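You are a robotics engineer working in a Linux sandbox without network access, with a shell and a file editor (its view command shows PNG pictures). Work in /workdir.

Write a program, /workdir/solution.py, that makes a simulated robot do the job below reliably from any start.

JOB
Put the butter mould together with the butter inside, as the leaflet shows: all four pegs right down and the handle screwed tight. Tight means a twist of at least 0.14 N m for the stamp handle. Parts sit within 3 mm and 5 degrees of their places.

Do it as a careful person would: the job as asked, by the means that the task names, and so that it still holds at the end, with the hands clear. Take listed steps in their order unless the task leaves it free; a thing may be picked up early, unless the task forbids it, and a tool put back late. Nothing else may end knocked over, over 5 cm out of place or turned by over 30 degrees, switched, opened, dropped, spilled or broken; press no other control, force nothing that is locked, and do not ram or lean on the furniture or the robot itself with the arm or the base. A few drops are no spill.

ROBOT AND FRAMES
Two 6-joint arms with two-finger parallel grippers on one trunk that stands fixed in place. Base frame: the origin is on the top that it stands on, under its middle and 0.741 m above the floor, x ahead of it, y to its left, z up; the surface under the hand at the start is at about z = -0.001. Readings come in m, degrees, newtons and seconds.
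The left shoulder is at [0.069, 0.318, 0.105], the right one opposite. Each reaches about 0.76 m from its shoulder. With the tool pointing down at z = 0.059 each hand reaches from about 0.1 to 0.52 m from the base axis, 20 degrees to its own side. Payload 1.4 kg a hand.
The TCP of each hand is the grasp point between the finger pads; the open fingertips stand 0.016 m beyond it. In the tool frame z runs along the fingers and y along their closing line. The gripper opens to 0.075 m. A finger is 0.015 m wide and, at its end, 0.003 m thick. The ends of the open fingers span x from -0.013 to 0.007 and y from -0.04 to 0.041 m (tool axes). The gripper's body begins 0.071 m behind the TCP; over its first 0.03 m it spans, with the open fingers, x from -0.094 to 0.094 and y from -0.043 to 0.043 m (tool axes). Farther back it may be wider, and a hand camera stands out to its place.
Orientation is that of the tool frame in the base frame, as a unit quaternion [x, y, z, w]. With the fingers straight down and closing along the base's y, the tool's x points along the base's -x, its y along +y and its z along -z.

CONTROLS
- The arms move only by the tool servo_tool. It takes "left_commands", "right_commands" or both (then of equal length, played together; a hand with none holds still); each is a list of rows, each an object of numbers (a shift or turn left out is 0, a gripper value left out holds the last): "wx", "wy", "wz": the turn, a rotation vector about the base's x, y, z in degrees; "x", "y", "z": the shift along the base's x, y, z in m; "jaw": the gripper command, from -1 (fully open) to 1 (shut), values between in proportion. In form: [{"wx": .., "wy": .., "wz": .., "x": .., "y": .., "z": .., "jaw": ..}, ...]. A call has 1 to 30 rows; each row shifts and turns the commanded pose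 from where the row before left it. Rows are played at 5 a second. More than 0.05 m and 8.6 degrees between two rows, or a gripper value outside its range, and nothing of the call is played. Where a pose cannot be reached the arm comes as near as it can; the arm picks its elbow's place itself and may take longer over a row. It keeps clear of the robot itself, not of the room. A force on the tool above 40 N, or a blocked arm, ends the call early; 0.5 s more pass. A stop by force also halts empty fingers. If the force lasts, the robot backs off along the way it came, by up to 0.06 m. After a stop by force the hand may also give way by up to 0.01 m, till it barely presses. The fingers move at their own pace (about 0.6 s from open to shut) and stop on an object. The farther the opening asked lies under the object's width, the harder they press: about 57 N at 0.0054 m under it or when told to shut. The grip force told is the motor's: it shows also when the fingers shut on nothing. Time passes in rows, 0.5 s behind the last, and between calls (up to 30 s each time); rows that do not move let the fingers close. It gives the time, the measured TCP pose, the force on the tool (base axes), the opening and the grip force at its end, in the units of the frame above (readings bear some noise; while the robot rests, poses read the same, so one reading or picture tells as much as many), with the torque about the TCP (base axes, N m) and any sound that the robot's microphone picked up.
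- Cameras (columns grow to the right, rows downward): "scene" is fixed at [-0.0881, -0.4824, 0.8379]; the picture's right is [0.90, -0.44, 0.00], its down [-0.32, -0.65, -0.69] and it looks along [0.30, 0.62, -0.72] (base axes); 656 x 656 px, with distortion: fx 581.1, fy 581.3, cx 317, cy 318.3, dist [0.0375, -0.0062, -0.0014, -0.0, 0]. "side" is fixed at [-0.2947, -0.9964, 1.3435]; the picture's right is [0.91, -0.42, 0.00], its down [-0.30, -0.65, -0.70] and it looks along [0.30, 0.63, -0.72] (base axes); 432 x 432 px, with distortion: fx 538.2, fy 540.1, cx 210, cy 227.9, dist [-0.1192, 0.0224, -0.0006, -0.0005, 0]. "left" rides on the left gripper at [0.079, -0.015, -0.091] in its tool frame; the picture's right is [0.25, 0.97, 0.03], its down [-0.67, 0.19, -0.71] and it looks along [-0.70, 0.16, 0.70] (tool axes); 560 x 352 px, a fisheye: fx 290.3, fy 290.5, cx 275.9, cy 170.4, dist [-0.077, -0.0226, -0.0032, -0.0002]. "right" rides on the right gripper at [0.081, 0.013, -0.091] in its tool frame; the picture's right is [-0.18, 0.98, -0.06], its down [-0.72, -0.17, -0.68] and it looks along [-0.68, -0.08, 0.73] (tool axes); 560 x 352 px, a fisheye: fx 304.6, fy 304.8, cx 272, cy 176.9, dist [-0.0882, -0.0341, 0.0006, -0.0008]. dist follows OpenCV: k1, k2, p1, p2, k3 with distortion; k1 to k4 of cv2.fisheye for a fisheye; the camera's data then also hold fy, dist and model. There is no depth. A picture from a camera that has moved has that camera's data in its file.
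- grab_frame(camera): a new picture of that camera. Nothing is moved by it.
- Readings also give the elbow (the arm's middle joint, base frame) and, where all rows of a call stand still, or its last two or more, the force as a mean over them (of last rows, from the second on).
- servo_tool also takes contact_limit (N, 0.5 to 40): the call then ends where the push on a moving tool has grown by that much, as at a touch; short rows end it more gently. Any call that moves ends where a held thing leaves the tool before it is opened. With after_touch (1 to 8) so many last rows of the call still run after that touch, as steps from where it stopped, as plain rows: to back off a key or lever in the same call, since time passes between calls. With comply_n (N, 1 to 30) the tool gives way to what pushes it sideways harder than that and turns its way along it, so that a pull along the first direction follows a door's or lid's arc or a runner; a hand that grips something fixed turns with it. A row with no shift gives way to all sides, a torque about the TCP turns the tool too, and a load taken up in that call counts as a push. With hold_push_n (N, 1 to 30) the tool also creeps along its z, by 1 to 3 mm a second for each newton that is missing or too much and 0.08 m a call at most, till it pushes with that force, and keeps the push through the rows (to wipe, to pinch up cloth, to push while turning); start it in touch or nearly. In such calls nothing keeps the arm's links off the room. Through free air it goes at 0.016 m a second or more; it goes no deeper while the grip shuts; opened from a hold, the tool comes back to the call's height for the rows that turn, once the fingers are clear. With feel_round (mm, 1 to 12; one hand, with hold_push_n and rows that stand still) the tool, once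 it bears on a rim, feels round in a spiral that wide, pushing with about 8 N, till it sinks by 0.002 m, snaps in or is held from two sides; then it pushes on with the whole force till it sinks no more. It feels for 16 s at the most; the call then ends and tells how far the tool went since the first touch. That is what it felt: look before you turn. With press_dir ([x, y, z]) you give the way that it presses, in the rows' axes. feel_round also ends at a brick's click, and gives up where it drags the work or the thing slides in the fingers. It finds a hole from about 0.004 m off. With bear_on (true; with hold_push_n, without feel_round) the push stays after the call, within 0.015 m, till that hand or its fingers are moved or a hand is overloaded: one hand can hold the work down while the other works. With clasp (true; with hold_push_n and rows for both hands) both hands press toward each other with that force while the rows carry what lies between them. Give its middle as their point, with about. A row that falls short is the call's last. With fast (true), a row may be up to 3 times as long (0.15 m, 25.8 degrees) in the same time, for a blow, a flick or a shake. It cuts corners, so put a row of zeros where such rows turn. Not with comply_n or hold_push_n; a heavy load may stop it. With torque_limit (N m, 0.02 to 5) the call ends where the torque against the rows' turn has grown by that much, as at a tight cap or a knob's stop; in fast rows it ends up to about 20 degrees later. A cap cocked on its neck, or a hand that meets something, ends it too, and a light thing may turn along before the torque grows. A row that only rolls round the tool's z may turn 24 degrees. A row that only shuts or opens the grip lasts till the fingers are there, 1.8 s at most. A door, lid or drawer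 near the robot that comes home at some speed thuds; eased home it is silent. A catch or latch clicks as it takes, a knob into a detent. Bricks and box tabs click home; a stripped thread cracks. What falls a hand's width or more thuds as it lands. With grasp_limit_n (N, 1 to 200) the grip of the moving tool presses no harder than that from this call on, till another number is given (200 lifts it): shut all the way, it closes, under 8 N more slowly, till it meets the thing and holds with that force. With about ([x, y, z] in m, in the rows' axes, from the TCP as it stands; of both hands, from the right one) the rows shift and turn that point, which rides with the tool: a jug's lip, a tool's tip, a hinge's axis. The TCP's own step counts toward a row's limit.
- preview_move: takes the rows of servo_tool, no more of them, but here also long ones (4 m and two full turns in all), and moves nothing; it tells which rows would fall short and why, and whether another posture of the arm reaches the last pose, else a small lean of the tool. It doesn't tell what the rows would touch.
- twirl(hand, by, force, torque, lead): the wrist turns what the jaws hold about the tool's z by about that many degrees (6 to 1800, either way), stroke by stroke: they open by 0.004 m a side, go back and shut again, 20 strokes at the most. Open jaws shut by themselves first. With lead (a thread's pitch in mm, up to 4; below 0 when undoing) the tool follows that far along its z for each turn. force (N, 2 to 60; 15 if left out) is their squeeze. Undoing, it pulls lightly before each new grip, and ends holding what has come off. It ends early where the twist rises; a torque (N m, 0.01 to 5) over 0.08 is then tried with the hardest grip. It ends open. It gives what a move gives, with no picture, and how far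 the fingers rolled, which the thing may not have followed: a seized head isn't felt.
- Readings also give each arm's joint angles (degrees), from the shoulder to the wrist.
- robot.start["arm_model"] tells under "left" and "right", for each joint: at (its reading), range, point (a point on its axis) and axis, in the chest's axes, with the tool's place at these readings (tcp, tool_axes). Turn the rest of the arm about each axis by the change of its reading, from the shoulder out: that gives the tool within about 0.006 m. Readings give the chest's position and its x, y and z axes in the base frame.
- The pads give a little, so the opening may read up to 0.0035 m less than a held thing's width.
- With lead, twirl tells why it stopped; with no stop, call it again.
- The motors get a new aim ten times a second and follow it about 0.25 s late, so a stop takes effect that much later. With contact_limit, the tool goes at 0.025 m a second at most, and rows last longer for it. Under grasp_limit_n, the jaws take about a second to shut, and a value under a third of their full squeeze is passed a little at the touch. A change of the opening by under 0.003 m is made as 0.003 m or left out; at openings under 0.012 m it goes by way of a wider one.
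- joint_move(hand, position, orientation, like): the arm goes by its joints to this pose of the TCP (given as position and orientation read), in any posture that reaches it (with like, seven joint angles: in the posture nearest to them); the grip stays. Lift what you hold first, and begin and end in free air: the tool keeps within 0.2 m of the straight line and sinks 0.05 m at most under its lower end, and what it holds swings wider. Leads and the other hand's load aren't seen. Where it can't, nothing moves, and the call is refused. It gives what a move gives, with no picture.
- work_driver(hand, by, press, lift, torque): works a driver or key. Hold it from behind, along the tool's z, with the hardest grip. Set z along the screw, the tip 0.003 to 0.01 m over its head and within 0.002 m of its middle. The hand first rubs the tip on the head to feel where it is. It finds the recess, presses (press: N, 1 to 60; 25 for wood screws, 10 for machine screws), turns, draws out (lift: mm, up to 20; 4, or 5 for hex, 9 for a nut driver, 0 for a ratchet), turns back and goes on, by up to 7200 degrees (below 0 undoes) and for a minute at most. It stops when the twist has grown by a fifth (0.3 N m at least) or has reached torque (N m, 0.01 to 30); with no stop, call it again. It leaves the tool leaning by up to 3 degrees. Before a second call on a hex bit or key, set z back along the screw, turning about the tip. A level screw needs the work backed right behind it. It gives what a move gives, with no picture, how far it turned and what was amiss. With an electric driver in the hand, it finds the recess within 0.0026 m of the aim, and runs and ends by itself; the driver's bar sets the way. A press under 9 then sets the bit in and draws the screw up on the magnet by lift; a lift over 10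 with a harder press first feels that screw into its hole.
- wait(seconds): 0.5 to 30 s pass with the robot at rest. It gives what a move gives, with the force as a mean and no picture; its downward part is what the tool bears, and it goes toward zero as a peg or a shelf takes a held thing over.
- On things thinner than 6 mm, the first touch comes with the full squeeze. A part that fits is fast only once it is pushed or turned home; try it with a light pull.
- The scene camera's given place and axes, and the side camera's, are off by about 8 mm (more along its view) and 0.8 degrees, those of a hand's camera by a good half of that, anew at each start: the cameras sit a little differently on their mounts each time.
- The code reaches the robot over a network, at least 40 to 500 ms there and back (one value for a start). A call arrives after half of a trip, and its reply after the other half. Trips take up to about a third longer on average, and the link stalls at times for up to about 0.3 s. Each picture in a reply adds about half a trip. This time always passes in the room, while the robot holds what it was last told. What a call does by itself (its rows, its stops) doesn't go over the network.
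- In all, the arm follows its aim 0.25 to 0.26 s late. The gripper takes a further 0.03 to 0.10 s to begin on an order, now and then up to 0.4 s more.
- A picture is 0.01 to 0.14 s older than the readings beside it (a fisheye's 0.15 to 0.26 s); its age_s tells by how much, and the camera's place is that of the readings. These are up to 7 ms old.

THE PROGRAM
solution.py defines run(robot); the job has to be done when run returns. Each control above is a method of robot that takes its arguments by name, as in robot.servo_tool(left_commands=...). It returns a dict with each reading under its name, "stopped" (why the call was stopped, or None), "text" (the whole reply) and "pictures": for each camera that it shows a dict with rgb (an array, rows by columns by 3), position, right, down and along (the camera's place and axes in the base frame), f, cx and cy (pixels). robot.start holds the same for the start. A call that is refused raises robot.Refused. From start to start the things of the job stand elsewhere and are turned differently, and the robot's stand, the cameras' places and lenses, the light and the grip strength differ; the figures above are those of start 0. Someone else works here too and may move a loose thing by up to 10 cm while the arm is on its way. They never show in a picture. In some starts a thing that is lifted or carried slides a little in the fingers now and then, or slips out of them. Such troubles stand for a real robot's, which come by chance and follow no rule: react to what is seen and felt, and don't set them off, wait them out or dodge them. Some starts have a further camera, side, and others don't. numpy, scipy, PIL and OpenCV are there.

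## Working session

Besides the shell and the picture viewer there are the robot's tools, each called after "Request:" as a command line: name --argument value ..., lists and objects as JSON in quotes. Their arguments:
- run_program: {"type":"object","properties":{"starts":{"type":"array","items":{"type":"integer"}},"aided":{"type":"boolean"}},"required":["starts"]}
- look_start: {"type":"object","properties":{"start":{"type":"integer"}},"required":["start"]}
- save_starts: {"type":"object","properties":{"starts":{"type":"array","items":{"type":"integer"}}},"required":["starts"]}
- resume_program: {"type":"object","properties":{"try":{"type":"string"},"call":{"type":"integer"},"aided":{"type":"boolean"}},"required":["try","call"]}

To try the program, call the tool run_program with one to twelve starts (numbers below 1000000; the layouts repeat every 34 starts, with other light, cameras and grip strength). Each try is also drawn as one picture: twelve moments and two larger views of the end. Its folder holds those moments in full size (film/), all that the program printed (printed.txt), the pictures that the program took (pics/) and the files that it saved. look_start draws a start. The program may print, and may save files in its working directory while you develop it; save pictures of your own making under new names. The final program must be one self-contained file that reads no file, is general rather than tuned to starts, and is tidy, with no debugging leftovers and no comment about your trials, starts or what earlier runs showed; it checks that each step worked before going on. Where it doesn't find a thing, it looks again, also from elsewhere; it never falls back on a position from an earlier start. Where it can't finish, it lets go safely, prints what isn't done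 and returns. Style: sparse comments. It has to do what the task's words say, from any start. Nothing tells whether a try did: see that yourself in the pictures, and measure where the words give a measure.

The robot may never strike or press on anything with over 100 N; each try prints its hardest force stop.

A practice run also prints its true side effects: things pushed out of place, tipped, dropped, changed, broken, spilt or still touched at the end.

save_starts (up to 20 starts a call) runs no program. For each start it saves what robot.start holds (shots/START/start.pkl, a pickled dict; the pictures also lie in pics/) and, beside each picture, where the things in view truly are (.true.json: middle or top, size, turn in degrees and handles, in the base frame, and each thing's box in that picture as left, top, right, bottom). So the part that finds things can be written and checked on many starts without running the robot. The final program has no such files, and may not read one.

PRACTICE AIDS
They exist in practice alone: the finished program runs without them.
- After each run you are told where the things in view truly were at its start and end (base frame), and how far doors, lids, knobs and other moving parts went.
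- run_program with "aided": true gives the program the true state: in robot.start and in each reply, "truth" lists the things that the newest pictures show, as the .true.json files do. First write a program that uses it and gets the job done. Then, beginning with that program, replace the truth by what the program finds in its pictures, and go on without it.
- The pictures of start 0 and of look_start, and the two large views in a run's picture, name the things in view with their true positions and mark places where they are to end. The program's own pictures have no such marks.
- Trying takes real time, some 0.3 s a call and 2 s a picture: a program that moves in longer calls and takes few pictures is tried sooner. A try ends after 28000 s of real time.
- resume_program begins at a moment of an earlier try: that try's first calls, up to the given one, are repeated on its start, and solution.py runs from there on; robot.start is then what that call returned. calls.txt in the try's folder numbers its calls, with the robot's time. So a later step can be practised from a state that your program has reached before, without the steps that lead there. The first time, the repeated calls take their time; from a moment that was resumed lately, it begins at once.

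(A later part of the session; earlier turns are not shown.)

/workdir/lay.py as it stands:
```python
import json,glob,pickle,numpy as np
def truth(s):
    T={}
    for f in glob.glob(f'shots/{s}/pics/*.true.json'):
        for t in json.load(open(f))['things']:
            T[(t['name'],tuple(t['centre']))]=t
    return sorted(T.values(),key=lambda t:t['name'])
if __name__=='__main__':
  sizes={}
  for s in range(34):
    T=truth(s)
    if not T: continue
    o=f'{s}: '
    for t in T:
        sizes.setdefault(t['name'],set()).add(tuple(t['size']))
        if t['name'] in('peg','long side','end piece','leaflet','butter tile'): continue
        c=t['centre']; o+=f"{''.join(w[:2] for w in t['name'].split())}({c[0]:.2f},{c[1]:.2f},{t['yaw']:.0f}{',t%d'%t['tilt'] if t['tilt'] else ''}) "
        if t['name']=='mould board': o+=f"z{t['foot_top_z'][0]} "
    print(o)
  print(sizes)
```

View /workdir/pics/b.png

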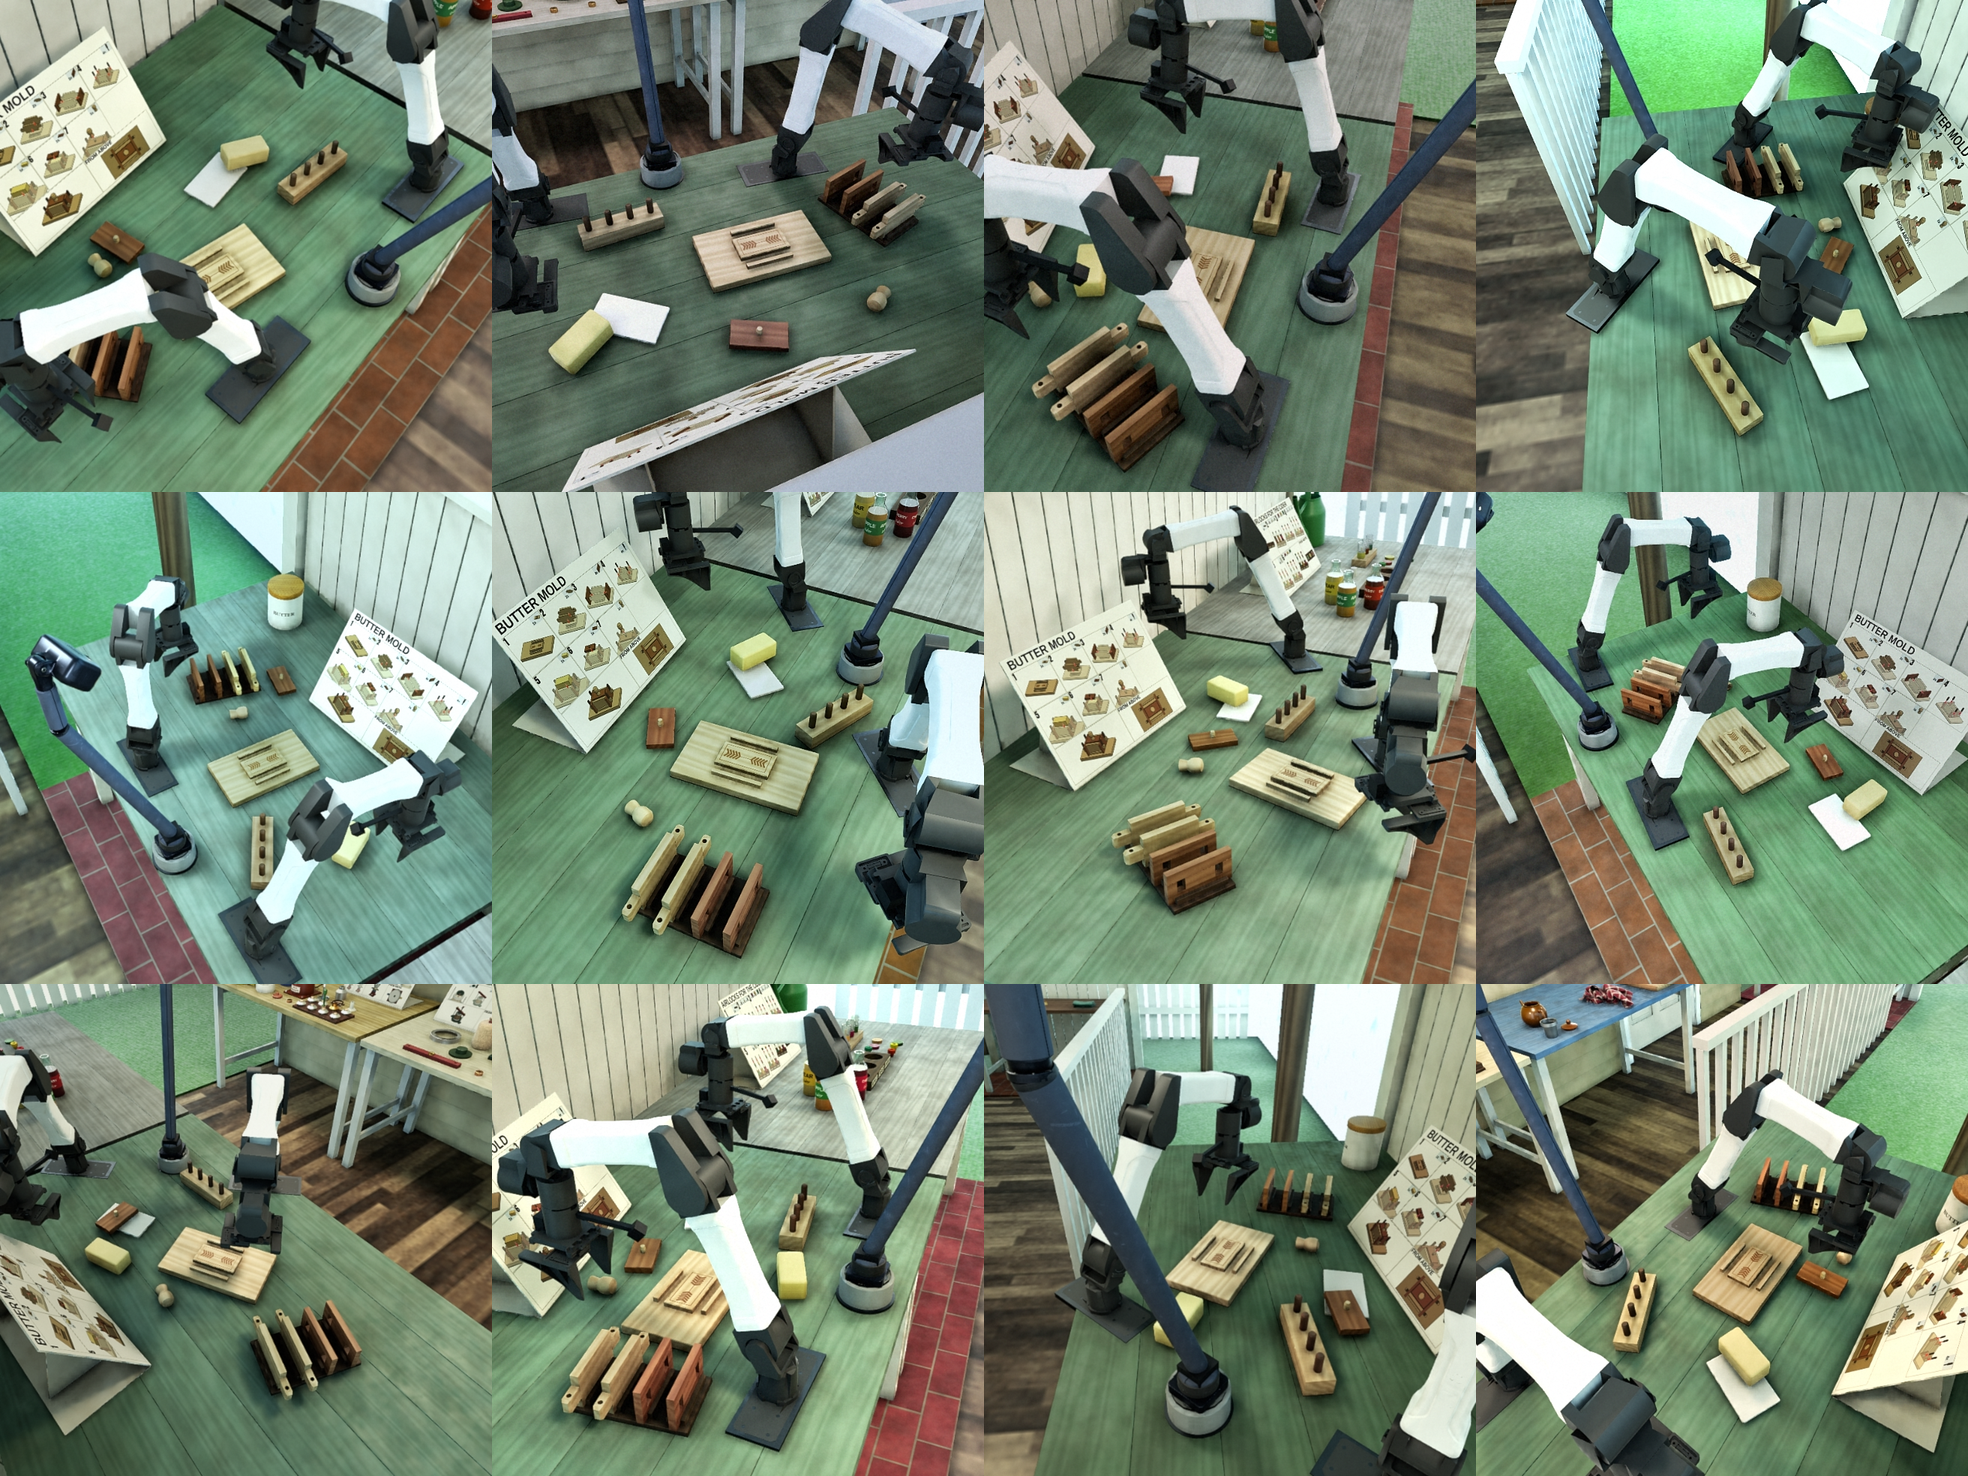

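View /workdir/runs/003_start4/pics/000_scene.png

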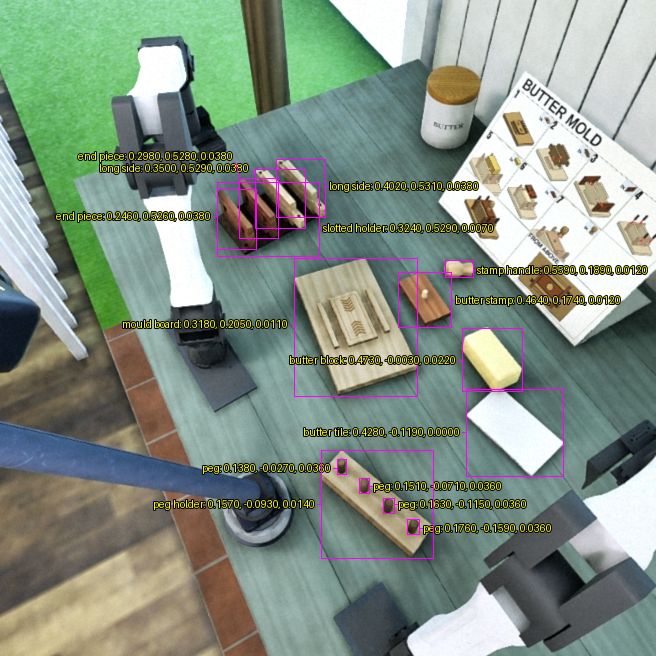

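```bash
cd /workdir && python3 -c "
from lay import *
for s in range(34):
    T=truth(s)
    H=[t for t in T if t['name']=='slotted holder']
    if not H: continue
    H=H[0]; a=np.radians(H['yaw']); R=np.array([[np.cos(a),np.sin(a)],[-np.sin(a),np.cos(a)]])
    o=f'{s}: '
    for t in T:
        if t['name'] in('long side','end piece'):
            p=R@(np.array(t['centre'][:2])-H['centre'][:2])*1000
            o+=f\"{t['name'][0]}({p[0]:.0f},{p[1]:.0f},{(t['yaw']-H['yaw'])%360:.0f},t{t['tilt']}) \"
    H=[t for t in T if t['name']=='peg holder']
    if H:
      H=H[0]; a=np.radians(H['yaw']); R=np.array([[np.cos(a),np.sin(a)],[-np.sin(a),np.cos(a)]])
      for t in T:
        if t['name'] in('peg',):
            p=R@(np.array(t['centre'][:2])-H['centre'][:2])*1000
            o+=f\"({p[0]:.0f},{p[1]:.0f}) \"
    for t in T:
        if t['name']=='leaflet': o+=f\" L{t['centre'][:2]} {t['yaw']}\"
    print(o)
"
```

```text
0: e(-0,-78,180,t0) e(1,-26,180,t0) l(1,27,180,t0) l(1,78,180,t0) (-69,-0) (-23,-0) (23,-1) (69,-1)  L[0.652, 0.075] -93.0
1: e(-1,-78,180,t0) e(-1,-26,180,t0) l(-1,25,180,t0) l(-0,78,180,t0) (-70,0) (-24,1) (23,-0) (69,-0)  L[0.67, -0.093] -140.0
2: e(-0,-77,180,t0) e(1,-26,180,t0) l(0,26,180,t0) l(1,78,180,t0) (-69,-0) (-23,-0) (23,-1) (69,-1)  L[0.705, 0.269] -96.0
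3: e(0,-78,180,t0) e(0,-25,180,t0) l(0,26,180,t0) l(-0,78,180,t0) (-69,0) (-23,-1) (23,-0) (69,-0)  L[0.651, 0.049] -93.0
4: e(0,-78,180,t0) e(0,-26,180,t0) l(1,26,180,t0) l(1,78,180,t0) (-69,-0) (-23,0) (23,-0) (69,0) 
5: e(0,-78,180,t0) e(-0,-26,180,t0) l(8,0,181,t0) l(-0,78,180,t0) (-69,-0) (-23,-0) (23,1) (69,1)  L[0.652, -0.296] -96.0
7: e(1,-78,180,t0) e(-0,-26,180,t0) l(-1,26,180,t0) l(-1,79,180,t0) (-68,-0) (-23,-0) (23,0) (69,0) 
8: e(-1,-78,180,t0) e(-0,-26,180,t0) l(0,26,180,t0) l(0,77,180,t0) (-69,-0) (-23,-1) (23,-0) (69,-1)  L[0.707, -0.03] -84.0
9: e(-0,-78,180,t0) e(-0,-26,180,t0) l(-1,26,180,t0) l(0,78,180,t0) (-68,0) (-23,-0) (23,0) (69,-0) 
10: e(-0,-78,180,t0) e(0,-26,180,t0) l(-0,26,180,t0) l(0,78,180,t0) (-68,-0) (-22,-0) (23,1) (69,1)  L[0.584, 0.166] -53.0
11: e(-0,-78,180,t0) e(0,-27,180,t0) l(0,26,180,t0) l(0,78,180,t0) (-69,-0) (-23,-0) (22,-1) (69,-0) 
12: e(0,-78,180,t0) e(1,-26,180,t0) l(1,26,180,t0) l(1,78,359,t0)  L[0.582, -0.124] -130.0
13: e(1,-79,181,t0) e(0,-26,180,t0) l(-0,26,180,t0) l(-1,78,180,t0) (-69,0) (-23,0) (23,0) (69,0)  L[0.654, -0.011] -137.0
14: e(-0,-78,180,t0) e(0,-26,180,t0) l(1,26,180,t0) l(1,77,180,t0) 
15: e(-1,-78,180,t0) e(0,-26,180,t0) l(-0,26,180,t0) l(0,77,180,t0) (-69,1) (-23,-0) (23,0) (69,-1)  L[0.627, -0.108] -128.0
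16: e(1,-78,180,t0) e(0,-26,180,t0) l(1,26,179,t0) l(-0,78,180,t0) (-68,-0) (-22,-0) (23,-0) (69,0)  L[0.651, 0.107] -81.0
17: e(0,-78,180,t0) e(0,-26,180,t0) l(-0,26,180,t0) l(-0,78,180,t0) (-69,-0) (-23,-0) (23,-0) (69,-0)  L[0.554, -0.174] -134.0
18: e(0,-77,180,t0) e(-0,-26,180,t0) l(-0,27,180,t0) l(0,78,180,t0) (-69,-0) (-23,0) (23,-0) (69,-0)  L[0.658, 0.26] -85.0
19: e(1,-79,180,t0) e(0,-26,180,t0) l(-0,26,180,t0) l(-1,78,180,t0) (-68,-0) (-22,-0) (23,-1) (69,-1)  L[0.694, 0.229] -91.0
20: e(1,-78,180,t0) e(1,-26,180,t0) l(-1,26,1,t0) l(-1,78,180,t0) (-69,-0) (-23,0) (23,-0) (69,-0)  L[0.695, 0.034] -89.0
21: e(1,-78,180,t0) e(-0,-26,180,t0) l(-0,25,180,t0) l(-1,78,1,t0) (-68,-0) (-22,0) (23,0) (69,0)  L[0.706, 0.087] -100.0
22: e(-0,-78,180,t0) e(0,-25,180,t0) l(0,26,180,t0) l(0,78,180,t0) (-68,0) (-23,1) (23,0) (69,1)  L[0.696, 0.06] -102.0
23: e(-0,-79,180,t0) e(0,-26,180,t0) l(-0,25,180,t0) l(1,78,180,t0) (-69,1) (-24,1) (23,0) (69,0)  L[0.702, 0.155] -99.0
24: e(-0,-77,180,t0) e(-1,-25,179,t0) l(-0,26,180,t0) l(0,78,180,t0) (-69,-1) (-23,-1) (23,-0) (69,-0)  L[0.69, -0.017] -96.0
25: e(1,-78,180,t0) e(1,-25,180,t0) l(-0,26,180,t0) l(0,78,180,t0) (-69,-0) (-23,0) (23,1) (69,1)  L[0.68, -0.112] -142.0
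26: e(-1,-78,180,t0) e(-0,-26,180,t0) l(-1,26,180,t0) l(0,78,180,t0) (-69,-0) (-23,-0) (23,-1) (69,-1)  L[0.685, 0.111] -87.0
27: e(-1,-79,180,t0) e(-1,-26,1,t0) l(0,25,180,t0) l(1,77,180,t0) (-69,0) (-24,0) (23,0) (68,-1) 
28: e(0,-78,180,t0) e(-0,-26,180,t0) l(0,26,180,t0) l(0,78,180,t0) (-69,-0) (-23,-0) (23,-0) (69,-1) 
30: e(1,-78,180,t0) e(0,-26,180,t0) l(1,26,180,t0) l(-0,78,180,t0) (-69,-0) (-23,0) (23,-0) (68,1) 
31: e(-0,-78,180,t0) e(-0,-25,180,t0) l(-1,26,180,t0) l(-1,78,180,t0) (-69,-0) (-23,-0) (22,-0) (69,-1) 
32: e(-0,-77,180,t0) e(-0,-25,180,t0) l(-1,26,180,t0) l(-1,78,180,t0) (-69,0) (-24,-0) (23,0) (68,-0)  L[0.713, 0.072] -102.0
33: e(1,-78,180,t0) e(0,-26,180,t0) l(-0,26,180,t0) l(-1,78,359,t0) (-69,-1) (-23,0) (22,0) (68,0)  L[0.499, -0.166] 172.0
```

```bash
cd /workdir && cat > kin0.py <<'E'
import pickle,numpy as np
from scipy.spatial.transform import Rotation as Rot
np.set_printoptions(precision=4,suppress=True,linewidth=150)
def zero(m,q):
    P=np.array(m['point']);A=np.array(m['axis']);d=np.radians(np.array(q)-m['at'])
    R=np.eye(3);t=np.zeros(3);out=[]
    for i in range(7):
        out.append((R@P[i]+t,R@A[i]))
        Ri=Rot.from_rotvec(A[i]*d[i]).as_matrix()
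        t=R@(P[i]-Ri@P[i])+t;R=R@Ri
    return out,R@m['tcp']+t,R@np.array(m['tool_axes']).T
for s in (0,9,27):
  d=pickle.load(open(f'shots/{s}/start.pkl','rb'))
  for h in('left','right'):
    o,p,R=zero(d['arm_model'][h],[0,0,0,90,90,90,0])
    print(s,h,d['chest position'])
    if s==0:
      for a in o: print(a)
    print(p,R.ravel())
E
python3 kin0.py
```

```text
0 left [0.0001, -0.0, 0.1048]
(array([ 0.06  ,  0.3   , -0.0409]), array([ 0.,  0., -1.]))
(array([0.08, 0.3 , 0.  ]), array([-0.,  1.,  0.]))
(array([0.08, 0.3 , 0.  ]), array([0., 0., 0.]))
(array([0.08 , 0.3  , 0.264]), array([-0.,  1.,  0.]))
(array([0.325 , 0.2999, 0.324 ]), array([-0.,  1.,  0.]))
(array([0.3645, 0.2999, 0.25  ]), array([ 0.9999, -0.    ,  0.0001]))
(array([0.325 , 0.3   , 0.2147]), array([-0.0001,  0.    ,  1.    ]))
[0.281  0.3    0.0837] [-1.      0.0002  0.0001  0.0001  1.     -0.     -0.0001 -0.0001 -1.    ]
0 right [0.0001, -0.0, 0.1048]
(array([ 0.06  , -0.3   , -0.0409]), array([0., 0., 1.]))
(array([ 0.08, -0.3 , -0.  ]), array([0.0001, 1.    , 0.    ]))
(array([ 0.08, -0.3 ,  0.  ]), array([0., 0., 0.]))
(array([ 0.08  , -0.2999,  0.2641]), array([ 0.0001,  1.    , -0.    ]))
(array([ 0.325, -0.3  ,  0.324]), array([ 0.0001,  1.    , -0.    ]))
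(array([ 0.3644, -0.3   ,  0.2501]), array([-1.    ,  0.0001, -0.    ]))
(array([ 0.3249, -0.3   ,  0.2147]), array([ 0.0001, -0.    , -1.    ]))
[ 0.281  -0.3     0.0838] [-1.      0.0001  0.0001  0.0001  1.     -0.     -0.     -0.0001 -1.    ]
9 left [0.0002, 0.0, 0.1051]
[0.281  0.3    0.0837] [-1.     -0.0002 -0.0001 -0.0001  1.     -0.0001  0.0001  0.     -1.    ]
9 right [0.0002, 0.0, 0.1051]
[ 0.281  -0.3     0.0837] [-1. -0.  0. -0.  1. -0.  0.  0. -1.]
27 left [-0.0001, -0.0001, 0.1052]
[0.2811 0.3    0.0837] [-1.      0.      0.0002 -0.      1.      0.     -0.0001 -0.     -1.    ]
27 right [-0.0001, -0.0001, 0.1052]
[ 0.281  -0.2999  0.0837] [-1.      0.0001  0.0001  0.0001  1.      0.0001 -0.0001  0.0001 -1.    ]
```

```bash
cd /workdir && mkdir -p src && cat > src/kin.py <<'E'
import numpy as np, cv2, time, pickle
from scipy.spatial.transform import Rotation as Rot
np.set_printoptions(precision=4,suppress=True,linewidth=170)
def rot(v): return cv2.Rodrigues(np.asarray(v,float))[0]
def rx(d): return rot([np.radians(d),0,0])
def ry(d): return rot([0,np.radians(d),0])
def rz(d): return rot([0,0,np.radians(d)])
def pose(p=(0,0,0),R=np.eye(3)):
    T=np.eye(4);T[:3,:3]=R;T[:3,3]=p;return T
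DOWN=np.diag([-1.,1,-1])
def read(r,h): return pose(r[h+'_position'],Rot.from_quat(r[h+'_orientation']).as_matrix())
class X:
    def __init__(s,robot):
        s.robot=robot;s.r=robot.start;s.log=[]
    def go(s,h,T,**k):
        A=read(s.r,h);d=T[:3,3]-A[:3,3];w=np.degrees(Rot.from_matrix(T[:3,:3]@A[:3,:3].T).as_rotvec())
        n=int(max(np.linalg.norm(d)/.04,np.linalg.norm(w)/8))+1
        rows=[dict(zip(('x','y','z','wx','wy','wz'),map(float,np.r_[d,w]/n)))]*n
        t=time.time()
        s.r=s.robot.servo_tool(**{h+'_commands':rows},**k)
        B=read(s.r,h)
        print('go',h,T[:3,3],'err',(B[:3,3]-T[:3,3])*1000,np.degrees(Rot.from_matrix(B[:3,:3]@T[:3,:3].T).as_rotvec()),s.r['stopped'],s.r[h+'_force'],list(s.r['pictures']),'%.1fs'%(time.time()-t))
    def snap(s,c):
        t=time.time()
        r=s.robot.grab_frame(camera=c); s.log.append((dict(s.r,pictures=None),{k:(v if k!='pictures' else {a:dict(b) for a,b in v.items()}) for k,v in r.items()}))
        print('snap %.1f'%(time.time()-t),list(r))
        pickle.dump(s.log,open('log.pkl','wb'))
        return r
E
cat src/kin.py > solution.py; cat >> solution.py <<'E'
def run(robot):
    x=X(robot)
    x.go('left',pose([.40,.29,.2],ry(-20)@DOWN))
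    print(x.r['text']); print({k:v for k,v in x.r.items() if k not in('pictures','text')})
    for y in (.38,.26,.14):
        x.go('left',pose([.56,y,.30],ry(-35)@DOWN))
        r=x.snap('left')
    print(r['text'])
    for y in (.14,.26,.38):
        x.go('left',pose([.50,y,.21],ry(-35)@DOWN))
        r=x.snap('left')
    print(robot.wait(seconds=1)['text'])
    print(robot.preview_move(left_commands=[dict(x=.5)]))
E
```

```text
(no output)
```

Request:
run_program --starts '[18]' --aided true

```text
start 18: the program ran to its end; ended at 14 s after 15 calls; force stops 0; side effects: none; picture: runs/004_start18/film.png
truly, at the start (base frame, m): mould board middle [0.283, 0.199, 0.014], turned -86.0 degrees; long side middle [0.239, 0.506, 0.041], turned 111.0 degrees; long side middle [0.287, 0.524, 0.041], turned 111.0 degrees; end piece middle [0.142, 0.468, 0.041], turned 111.0 degrees; end piece middle [0.19, 0.487, 0.041], turned 111.0 degrees; peg middle [0.119, 0.009, 0.039], turned 140.0 degrees; peg middle [0.143, -0.03, 0.039], turned 37.0 degrees; peg middle [0.167, -0.07, 0.039], turned -156.0 degrees; peg middle [0.19, -0.109, 0.039], turned 85.0 degrees; butter block middle [0.405, -0.003, 0.029], turned 164.0 degrees; butter stamp middle [0.432, 0.279, 0.015], turned -177.0 degrees; stamp handle middle [0.444, 0.375, 0.015], turned 20.0 degrees; leaflet middle [0.658, 0.26, 0.131], turned -85.0 degrees; butter tile middle [0.427, -0.038, 0.003], turned -22.0 degrees; slotted holder middle [0.214, 0.496, 0.01], turned -69.0 degrees; peg holder middle [0.155, -0.05, 0.017], turned -59.0 degrees
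truly, at the end (base frame, m): mould board middle [0.283, 0.199, 0.014], turned -86.0 degrees; long side middle [0.239, 0.506, 0.041], turned 111.0 degrees; long side middle [0.287, 0.524, 0.041], turned 111.0 degrees; end piece middle [0.142, 0.468, 0.041], turned 111.0 degrees; end piece middle [0.19, 0.487, 0.041], turned 111.0 degrees; peg middle [0.119, 0.009, 0.039], turned 140.0 degrees; peg middle [0.143, -0.03, 0.039], turned 37.0 degrees; peg middle [0.167, -0.07, 0.039], turned -156.0 degrees; peg middle [0.19, -0.109, 0.039], turned 85.0 degrees; butter block middle [0.405, -0.003, 0.029], turned 164.0 degrees; butter stamp middle [0.432, 0.279, 0.015], turned -177.0 degrees; stamp handle middle [0.444, 0.375, 0.015], turned 20.0 degrees; leaflet middle [0.658, 0.26, 0.131], turned -85.0 degrees; butter tile middle [0.427, -0.038, 0.003], turned -22.0 degrees; lid middle [0.636, 0.649, 0.125], turned -22.0 degrees; stoneware jar middle [0.636, 0.649, 0.06], turned -22.0 degrees
e reaches the last pose from here)", 'left hand would fall short': "row 1 (row 1: the arm can't take that pose from this posture; short by 0.427 m and 0.0 degrees; no clear posture reaches the last pose from here)", 'truth': [{'name': 'mould board', 'centre': [0.283, 0.199, 0.014], 'size': [0.26, 0.15, 0.03], 'yaw': -86.0, 'tilt': 0, 'foot_top_z': [-0.001, 0.029]}, {'name': 'long side', 'centre': [0.239, 0.506, 0.041], 'size': [0.178, 0.014, 0.064], 'yaw': 111.0, 'tilt': 0, 'foot_top_z': [0.009, 0.073]}, {'name': 'long side', 'centre': [0.287, 0.524, 0.041], 'size': [0.178, 0.014, 0.064], 'yaw': 111.0, 'tilt': 0, 'foot_top_z': [0.009, 0.073]}, {'name': 'end piece', 'centre': [0.142, 0.468, 0.041], 'size': [0.124, 0.012, 0.064], 'yaw': 111.0, 'tilt': 0, 'foot_top_z': [0.009, 0.073]},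 {'name': 'end piece', 'centre': [0.19, 0.487, 0.041], 'size': [0.124, 0.012, 0.064], 'yaw': 111.0, 'tilt': 0, 'foot_top_z': [0.009, 0.073]}, {'name': 'peg', 'centre': [0.119, 0.009, 0.039], 'size': [0.014, 0.014, 0.068], 'yaw': 140.0, 'tilt': 0, 'foot_top_z': [0.005, 0.073]}, {'name': 'peg', 'centre': [0.143, -0.03, 0.039], 'size': [0.014, 0.014, 0.068], 'yaw': 37.0, 'tilt': 0, 'foot_top_z': [0.005, 0.073]}, {'name': 'peg', 'centre': [0.167, -0.07, 0.039], 'size': [0.014, 0.014, 0.068], 'yaw': -156.0, 'tilt': 0, 'foot_top_z': [0.005, 0.073]}, {'name': 'peg', 'centre': [0.19, -0.109, 0.039], 'size': [0.014, 0.014, 0.068], 'yaw': 85.0, 'tilt': 0, 'foot_top_z': [0.005, 0.073]}, {'name': 'butter block', 'centre': [0.405, -0.003, 0.029], 'size': [0.104, 0.052, 0.044], 'yaw': 164.0, 'tilt': 0, 'foot_top_z': [0.007, 0.051]}, {'name': 'butter stamp', 'centre': [0.432, 0.279, 0.015], 'size': [0.107, 0.056, 0.032], 'yaw': -177.0, 'tilt': 0, 'foot_top_z': [-0.001, 0.031]}, {'name': 'stamp handle', 'centre': [0.444, 0.375, 0.015], 'size': [0.034, 0.034, 0.051], 'yaw': 20.0, 'tilt': 85, 'foot_top_z': [-0.008, 0.038]}, {'name': 'leaflet', 'centre': [0.658, 0.26, 0.131], 'size': [0.42, 0.193, 0.265], 'yaw': -85.0, 'tilt': 0, 'foot_top_z': [-0.001, 0.264]}, {'name': 'butter tile', 'centre': [0.427, -0.038, 0.003], 'size': [0.14, 0.084, 0.008], 'yaw': -22.0, 'tilt': 0, 'foot_top_z': [-0.001, 0.007]}, {'name': 'lid', 'centre': [0.636, 0.649, 0.125], 'size': [0.115, 0.115, 0.027], 'yaw': -22.0, 'tilt': 0, 'foot_top_z': [0.111, 0.139]}, {'name': 'stoneware jar', 'centre': [0.636, 0.649, 0.06], 'size': [0.111, 0.111, 0.122], 'yaw': -22.0, 'tilt': 0, 'foot_top_z': [-0.001, 0.121]}], 'pictures': {}}
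```

```bash
cd /workdir && ls -R runs/004_start18 | head -60; cut -c1-600 runs/004_start18/printed.txt | grep -v '^right_\|^chest' | head -70; cat runs/004_start18/calls.txt | cut -c1-200
```

```text
runs/004_start18:
calls.txt
film
film.png
log.pkl
pics
printed.txt
solution.py

runs/004_start18/film:
00_0s.png
01_0s.png
02_5s.png
03_5s.png
04_5s.png
05_5s.png
06_11s.png
07_11s.png
08_11s.png
09_11s.png
10_14s.png
11_14s.png

runs/004_start18/pics:
000_left.json
000_left.png
000_right.json
000_right.png
000_scene.json
000_scene.png
000_side.json
000_side.png
003_left.json
003_left.png
005_left.json
005_left.png
008_left.json
008_left.png
010_left.json
010_left.png
012_left.json
012_left.png
015_left.json
015_left.png
go left [0.4  0.29 0.2 ] err [-3.   1.   0.7] [-0.4317  1.113  -0.1925] None [3.5, 0.0, 3.5] [] 0.7s
clock: 1.3
left_position: [0.397, 0.291, 0.2007]
left_orientation: [0.001, 0.986, -0.004, 0.164]
left_force: [3.5, 0.0, 3.5]
left_torque: [-0.04, 0.03, -0.03]
left_width: 0.075
left_grasp_force: 0.0
left_joint angles: [1.3, 8.9, 0.0, 77.3, 75.0, 89.9, 1.2]
left_elbow: [0.121, 0.2991, 0.366]
left joints allow a turn about the tool's z of: [120.0, -120.0]
{'stopped': None, 'clock': 1.3, 'left_position': [0.397, 0.291, 0.2007], 'left_orientation': [0.001, 0.986, -0.004, 0.164], 'left_force': [3.5, 0.0, 3.5], 'left_torque': [-0.04, 0.03, -0.03], 'left_width': 0.075, 'left_grasp_force': 0.0, 'left_joint angles': [1.3, 8.9, 0.0, 77.3, 75.0, 89.9, 1.2], 'left_elbow': [0.121, 0.2991, 0.366], 'right_position': [0.3974, -0.2938, 0.1247], 'right_orientation': [0.003, 1.0, 0.006, -0.006], 'right_force': [-0.2, 0.1, -0.3], 'right_torque': [-0.01, 0.01, 0.0], 'right_width': 0.075, 'right_grasp_force': 0.0, 'right_joint angles': [0.6, 25.3, 0.0, 73.8, 81.6,
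go left [0.56 0.38 0.3 ] err [-54.2 -34.6 -33.6] [1.0296 2.3695 0.9252] None [-3.5, -0.6, -3.8] [] 0.8s
snap 0.8 ['stopped', 'text', 'taken', 'truth', 'pictures']
go left [0.56 0.26 0.3 ] err [-58.9  82.2 -35.4] [0.7306 3.6757 0.3505] None [-2.0, -0.2, -0.7] [] 0.6s
snap 0.6 ['stopped', 'text', 'taken', 'truth', 'pictures']
go left [0.56 0.14 0.3 ] err [-56.8 192.1 -34.7] [ 0.3624  3.3138 -0.0059] None [-2.1, 0.7, -1.4] [] 0.6s
snap 0.9 ['stopped', 'text', 'taken', 'truth', 'pictures']
taken
go left [0.5  0.14 0.21] err [-4.1 -2.   7.7] [-0.5414  0.8113 -2.0926] None [0.6, -0.1, 2.1] [] 0.9s
snap 0.7 ['stopped', 'text', 'taken', 'truth', 'pictures']
go left [0.5  0.26 0.21] err [  4.7   1.  -18.7] [1.0713 1.3924 3.4618] None [4.6, -1.0, 2.9] [] 0.9s
snap 0.7 ['stopped', 'text', 'taken', 'truth', 'pictures']
go left [0.5  0.38 0.21] err [ 3.7 -1.1  7.3] [ 0.196  -2.4497  0.903 ] None [-3.7, -0.7, -3.0] [] 0.8s
snap 0.8 ['stopped', 'text', 'taken', 'truth', 'pictures']
clock: 13.6
left_position: [0.5022, 0.3777, 0.217]
left_orientation: [0.006, 0.948, -0.003, 0.318]
left_force: [-5.2, -0.9, -4.7]
left_mean force: [-4.79, -1.68, -4.25]
left_torque: [0.05, -0.03, 0.07]
left_width: 0.075
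left_grasp_force: 0.1
left_joint angles: [-11.8, 18.1, 0.0, 67.3, 58.2, 82.3, -10.0]
left_elbow: [0.16, 0.321, 0.3561]
{'stopped': None, 'text': "left hand would fall short: row 1 (row 1: the arm can't take that pose from this posture; short by 0.427 m and 0.0 degrees; no clear posture reaches the last pose from here)", 'left hand would fall short': "row 1 (row 1: the arm can't take that pose from this posture; short by 0.427 m and 0.0 degrees; no clear posture reaches the last pose from here)", 'truth': [{'name': 'mould board', 'centre': [0.283, 0.199, 0.014], 'size': [0.26, 0.15, 0.03], 'yaw': -86.0, 'tilt': 0, 'foot_top_z': [-0.001, 0.029]}, {'name': 'long side', 'centre': [0.239, 0.506, 0.041], 'size': [0.
1 1.3 s servo_tool
2 2.8 s servo_tool
3 3.0 s grab_frame
4 4.2 s servo_tool
5 4.4 s grab_frame
6 5.5 s servo_tool
7 5.7 s grab_frame
8 7.6 s servo_tool
9 7.8 s grab_frame
10 9.6 s servo_tool
11 9.8 s grab_frame
12 11.5 s servo_tool
13 11.7 s grab_frame
14 13.6 s wait
15 13.8 s preview_move
```

```bash
cd /workdir && python3 -c "
from PIL import Image
W=Image.new('RGB',(1680,1056*2))
for i,n in enumerate(['005','012']):
    im=Image.open(f'/workdir/runs/004_start18/pics/{n}_left.png').rotate(180).resize((1680,1056),Image.LANCZOS); W.paste(im,(0,i*1056))
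W.save('/workdir/pics/b.png')
"
```

```text
(no output)
```

View /workdir/pics/b.png

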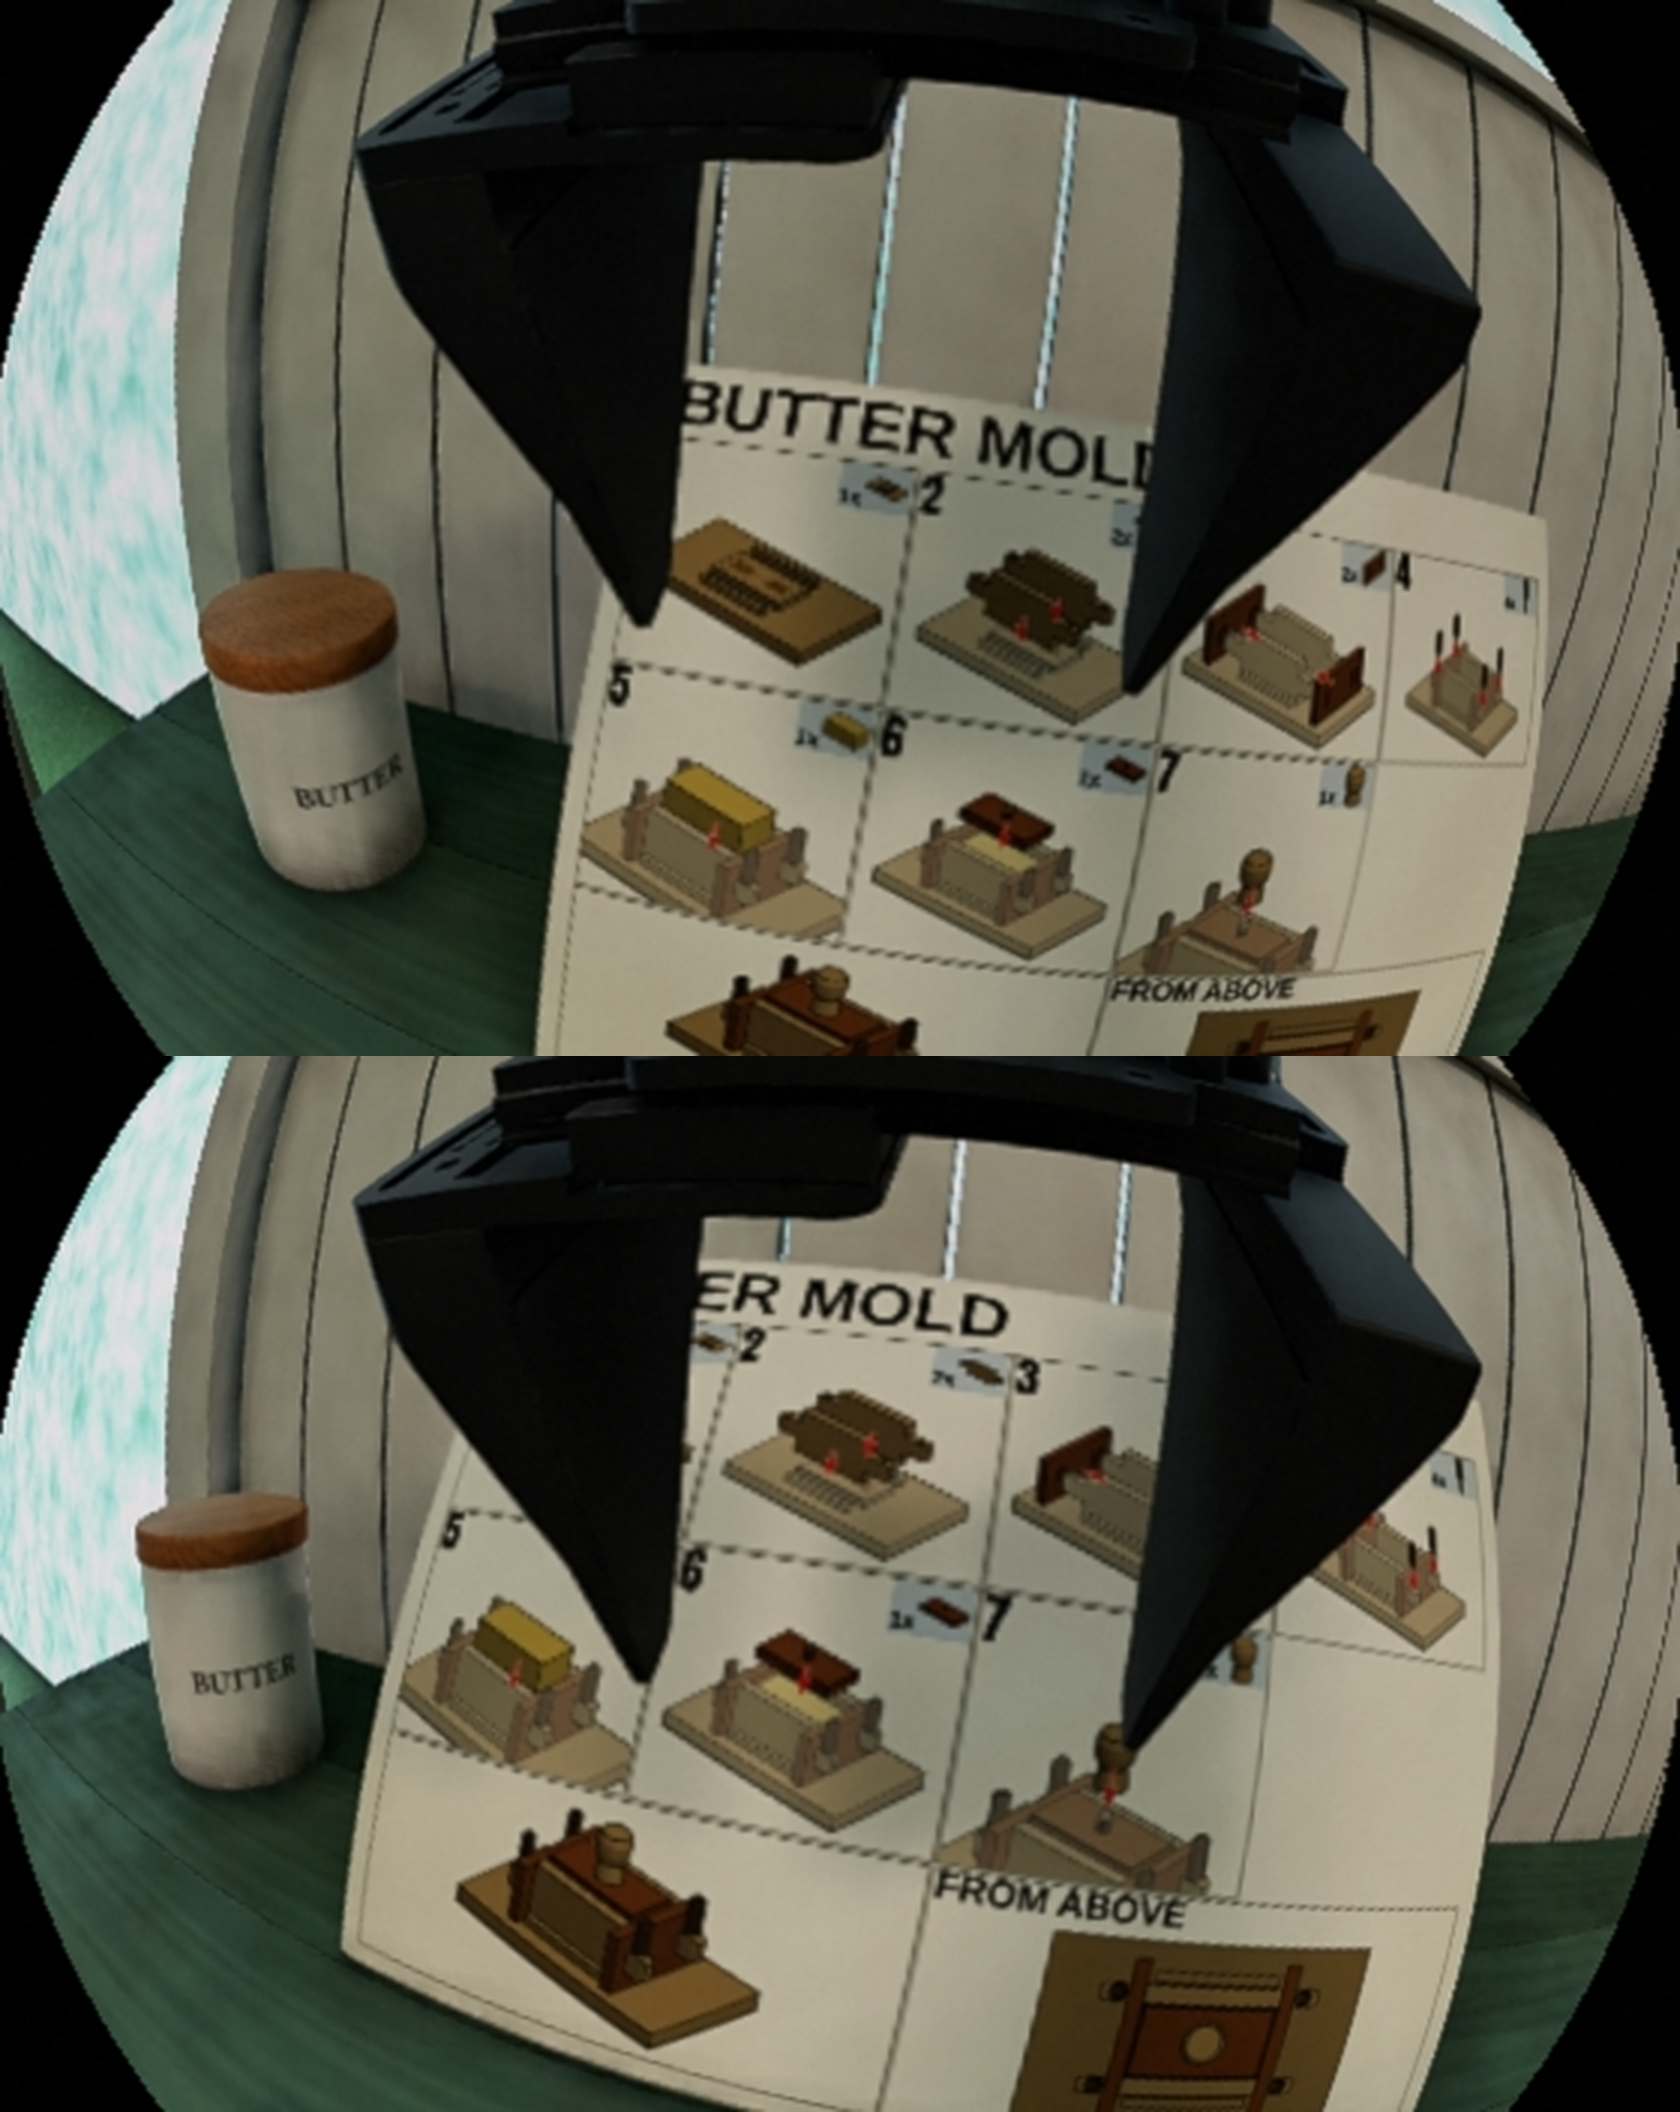

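```bash
cd /workdir && cat > src/kin.py <<'E'
import numpy as np, cv2, time, pickle
from scipy.spatial.transform import Rotation as Rot
np.set_printoptions(precision=2,suppress=True,linewidth=170)
def rot(v): return cv2.Rodrigues(np.asarray(v,float))[0]
def rx(d): return rot([np.radians(d),0,0])
def ry(d): return rot([0,np.radians(d),0])
def rz(d): return rot([0,0,np.radians(d)])
def rv(R): return np.degrees(Rot.from_matrix(R).as_rotvec())
def pose(p=(0,0,0),R=np.eye(3)):
    T=np.eye(4);T[:3,:3]=R;T[:3,3]=p;return T
DOWN=np.diag([-1.,1,-1])
BASE={'left':np.array([.06,.3,.105]),'right':np.array([.06,-.3,.105])}
def fk(h,q):
    Y=rz(q[0]);P=Y@ry(q[1]+q[2]+q[3]);R=P@rx(q[4])@rz(q[5])
    p=BASE[h]+Y@([.02,0,0]+ry(q[1])@[0,0,.264]+ry(q[1]+q[2])@[.245,0,.06])+P@[0,0,-.074]+R@[-.044,0,-.1663]
    return pose(p,R@DOWN)
def ik(h,T):
    R=T[:3,:3]@DOWN;W=T[:3,3]-R@[-.044,0,-.1663]-BASE[h]
    yaw=np.degrees(np.arctan2(W[1],W[0]))
    p,b,c=Rot.from_matrix(rz(-yaw)@R).as_euler('YXZ',degrees=True)
    V=rz(-yaw)@W+ry(p)@[0,0,.074]-[.02,0,0]
    d=np.hypot(V[0],V[2]);l1=.264;l2=np.hypot(.245,.06)
    s=np.degrees(np.arctan2(V[0],V[2])-np.arccos(np.clip((l1*l1+d*d-l2*l2)/(2*l1*d),-1,1)))
    e=np.degrees(np.arccos(np.clip((d*d-l1*l1-l2*l2)/(2*l1*l2),-1,1))-np.arctan2(.245,.06))
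    return np.array([yaw,s,e,p-s-e,b,c])
def joints(r,h):
    j=r[h+'_joint angles'];m=1 if h=='left' else -1
    return np.array([-m*j[0],j[1],j[3]-90,j[4]-90,m*(j[5]-90),m*j[6]])
def read(r,h): return pose(r[h+'_position'],Rot.from_quat(r[h+'_orientation']).as_matrix())
def row(A,B,**k): return dict(zip(('x','y','z','wx','wy','wz'),map(float,np.r_[B[:3,3]-A[:3,3],rv(B[:3,:3]@A[:3,:3].T)])),**k)
class X:
    def __init__(s,robot):
        s.robot=robot;s.r=robot.start;s.log=[];s.q={h:joints(s.r,h) for h in BASE};s.jl=[]
    def goq(s,h,q,n=None,say=True,hold=0,jaw=None,**k):
        A=fk(h,s.q[h]);T=fk(h,q)
        n=n or int(max(np.linalg.norm(T[:3,3]-A[:3,3])/.03,np.linalg.norm(rv(T[:3,:3]@A[:3,:3].T))/6.5,np.abs(q-s.q[h]).max()/7))+1
        Ts=[fk(h,s.q[h]+(q-s.q[h])*i/n) for i in range(n+1)]
        rows=[row(a,b,**({} if jaw is None else dict(jaw=jaw))) for a,b in zip(Ts,Ts[1:])]+[{'x':0}]*hold
        for i in range(0,len(rows),30): s.r=s.robot.servo_tool(**{h+'_commands':rows[i:i+30]},**k)
        dq=q-s.q[h];s.q[h]=q.copy();j=joints(s.r,h)
        s.jl.append((h,dq,q,j,s.r[h+'_position'],s.r[h+'_force'],s.r[h+'_torque']))
        if say: print(h[0],'%.1f'%s.r['clock'],'dq',dq,'q',j,'lag',q-j,s.r['stopped'] or '',s.r[h+'_force'])
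    def go(s,h,T,**k): s.goq(h,ik(h,T),**k)
    def snap(s,c,tag=''):
        r=s.robot.grab_frame(camera=c); s.log.append(dict(tag=tag,cam=c,r={k:v for k,v in s.r.items() if k not in('pictures','truth')},truth=r.get('truth'),pic=dict(r['pictures'][c])))
        return r
    def save(s): pickle.dump((s.log,s.jl),open('log.pkl','wb'))
E
cat src/kin.py > solution.py; cat >> solution.py <<'E'
def run(robot):
    x=X(robot);h='left'
    print(fk(h,x.q[h])-read(x.r,h), ik(h,read(x.r,h))-x.q[h])
    x.go(h,pose([.40,.29,.17],ry(-15)@DOWN))
    q0=x.q[h].copy()
    for sg in (1,-1):
        for i in range(12):
            x.goq(h,x.q[h]+sg*.3*np.array([1,1,-1,1,1,1]))
    x.r=robot.wait(seconds=5);print(joints(x.r,h))
    for a,n in((5,1),(-5,1),(5,5),(-5,5),(5,20),(-5,20)):
        x.goq(h,x.q[h]+a*np.array([1,1,-1,1,1,1]),n=n)
        x.r=robot.wait(seconds=2);print('   wait',x.q[h]-joints(x.r,h))
    for j in (0,.5,.8,1,-1):
        x.r=robot.servo_tool(left_commands=[dict(jaw=j)]);print(j,x.r['left_width'],x.r['left_grasp_force'],x.r['clock'],x.q[h]-joints(x.r,h))
    x.save()
E
```

```text
(no output)
```

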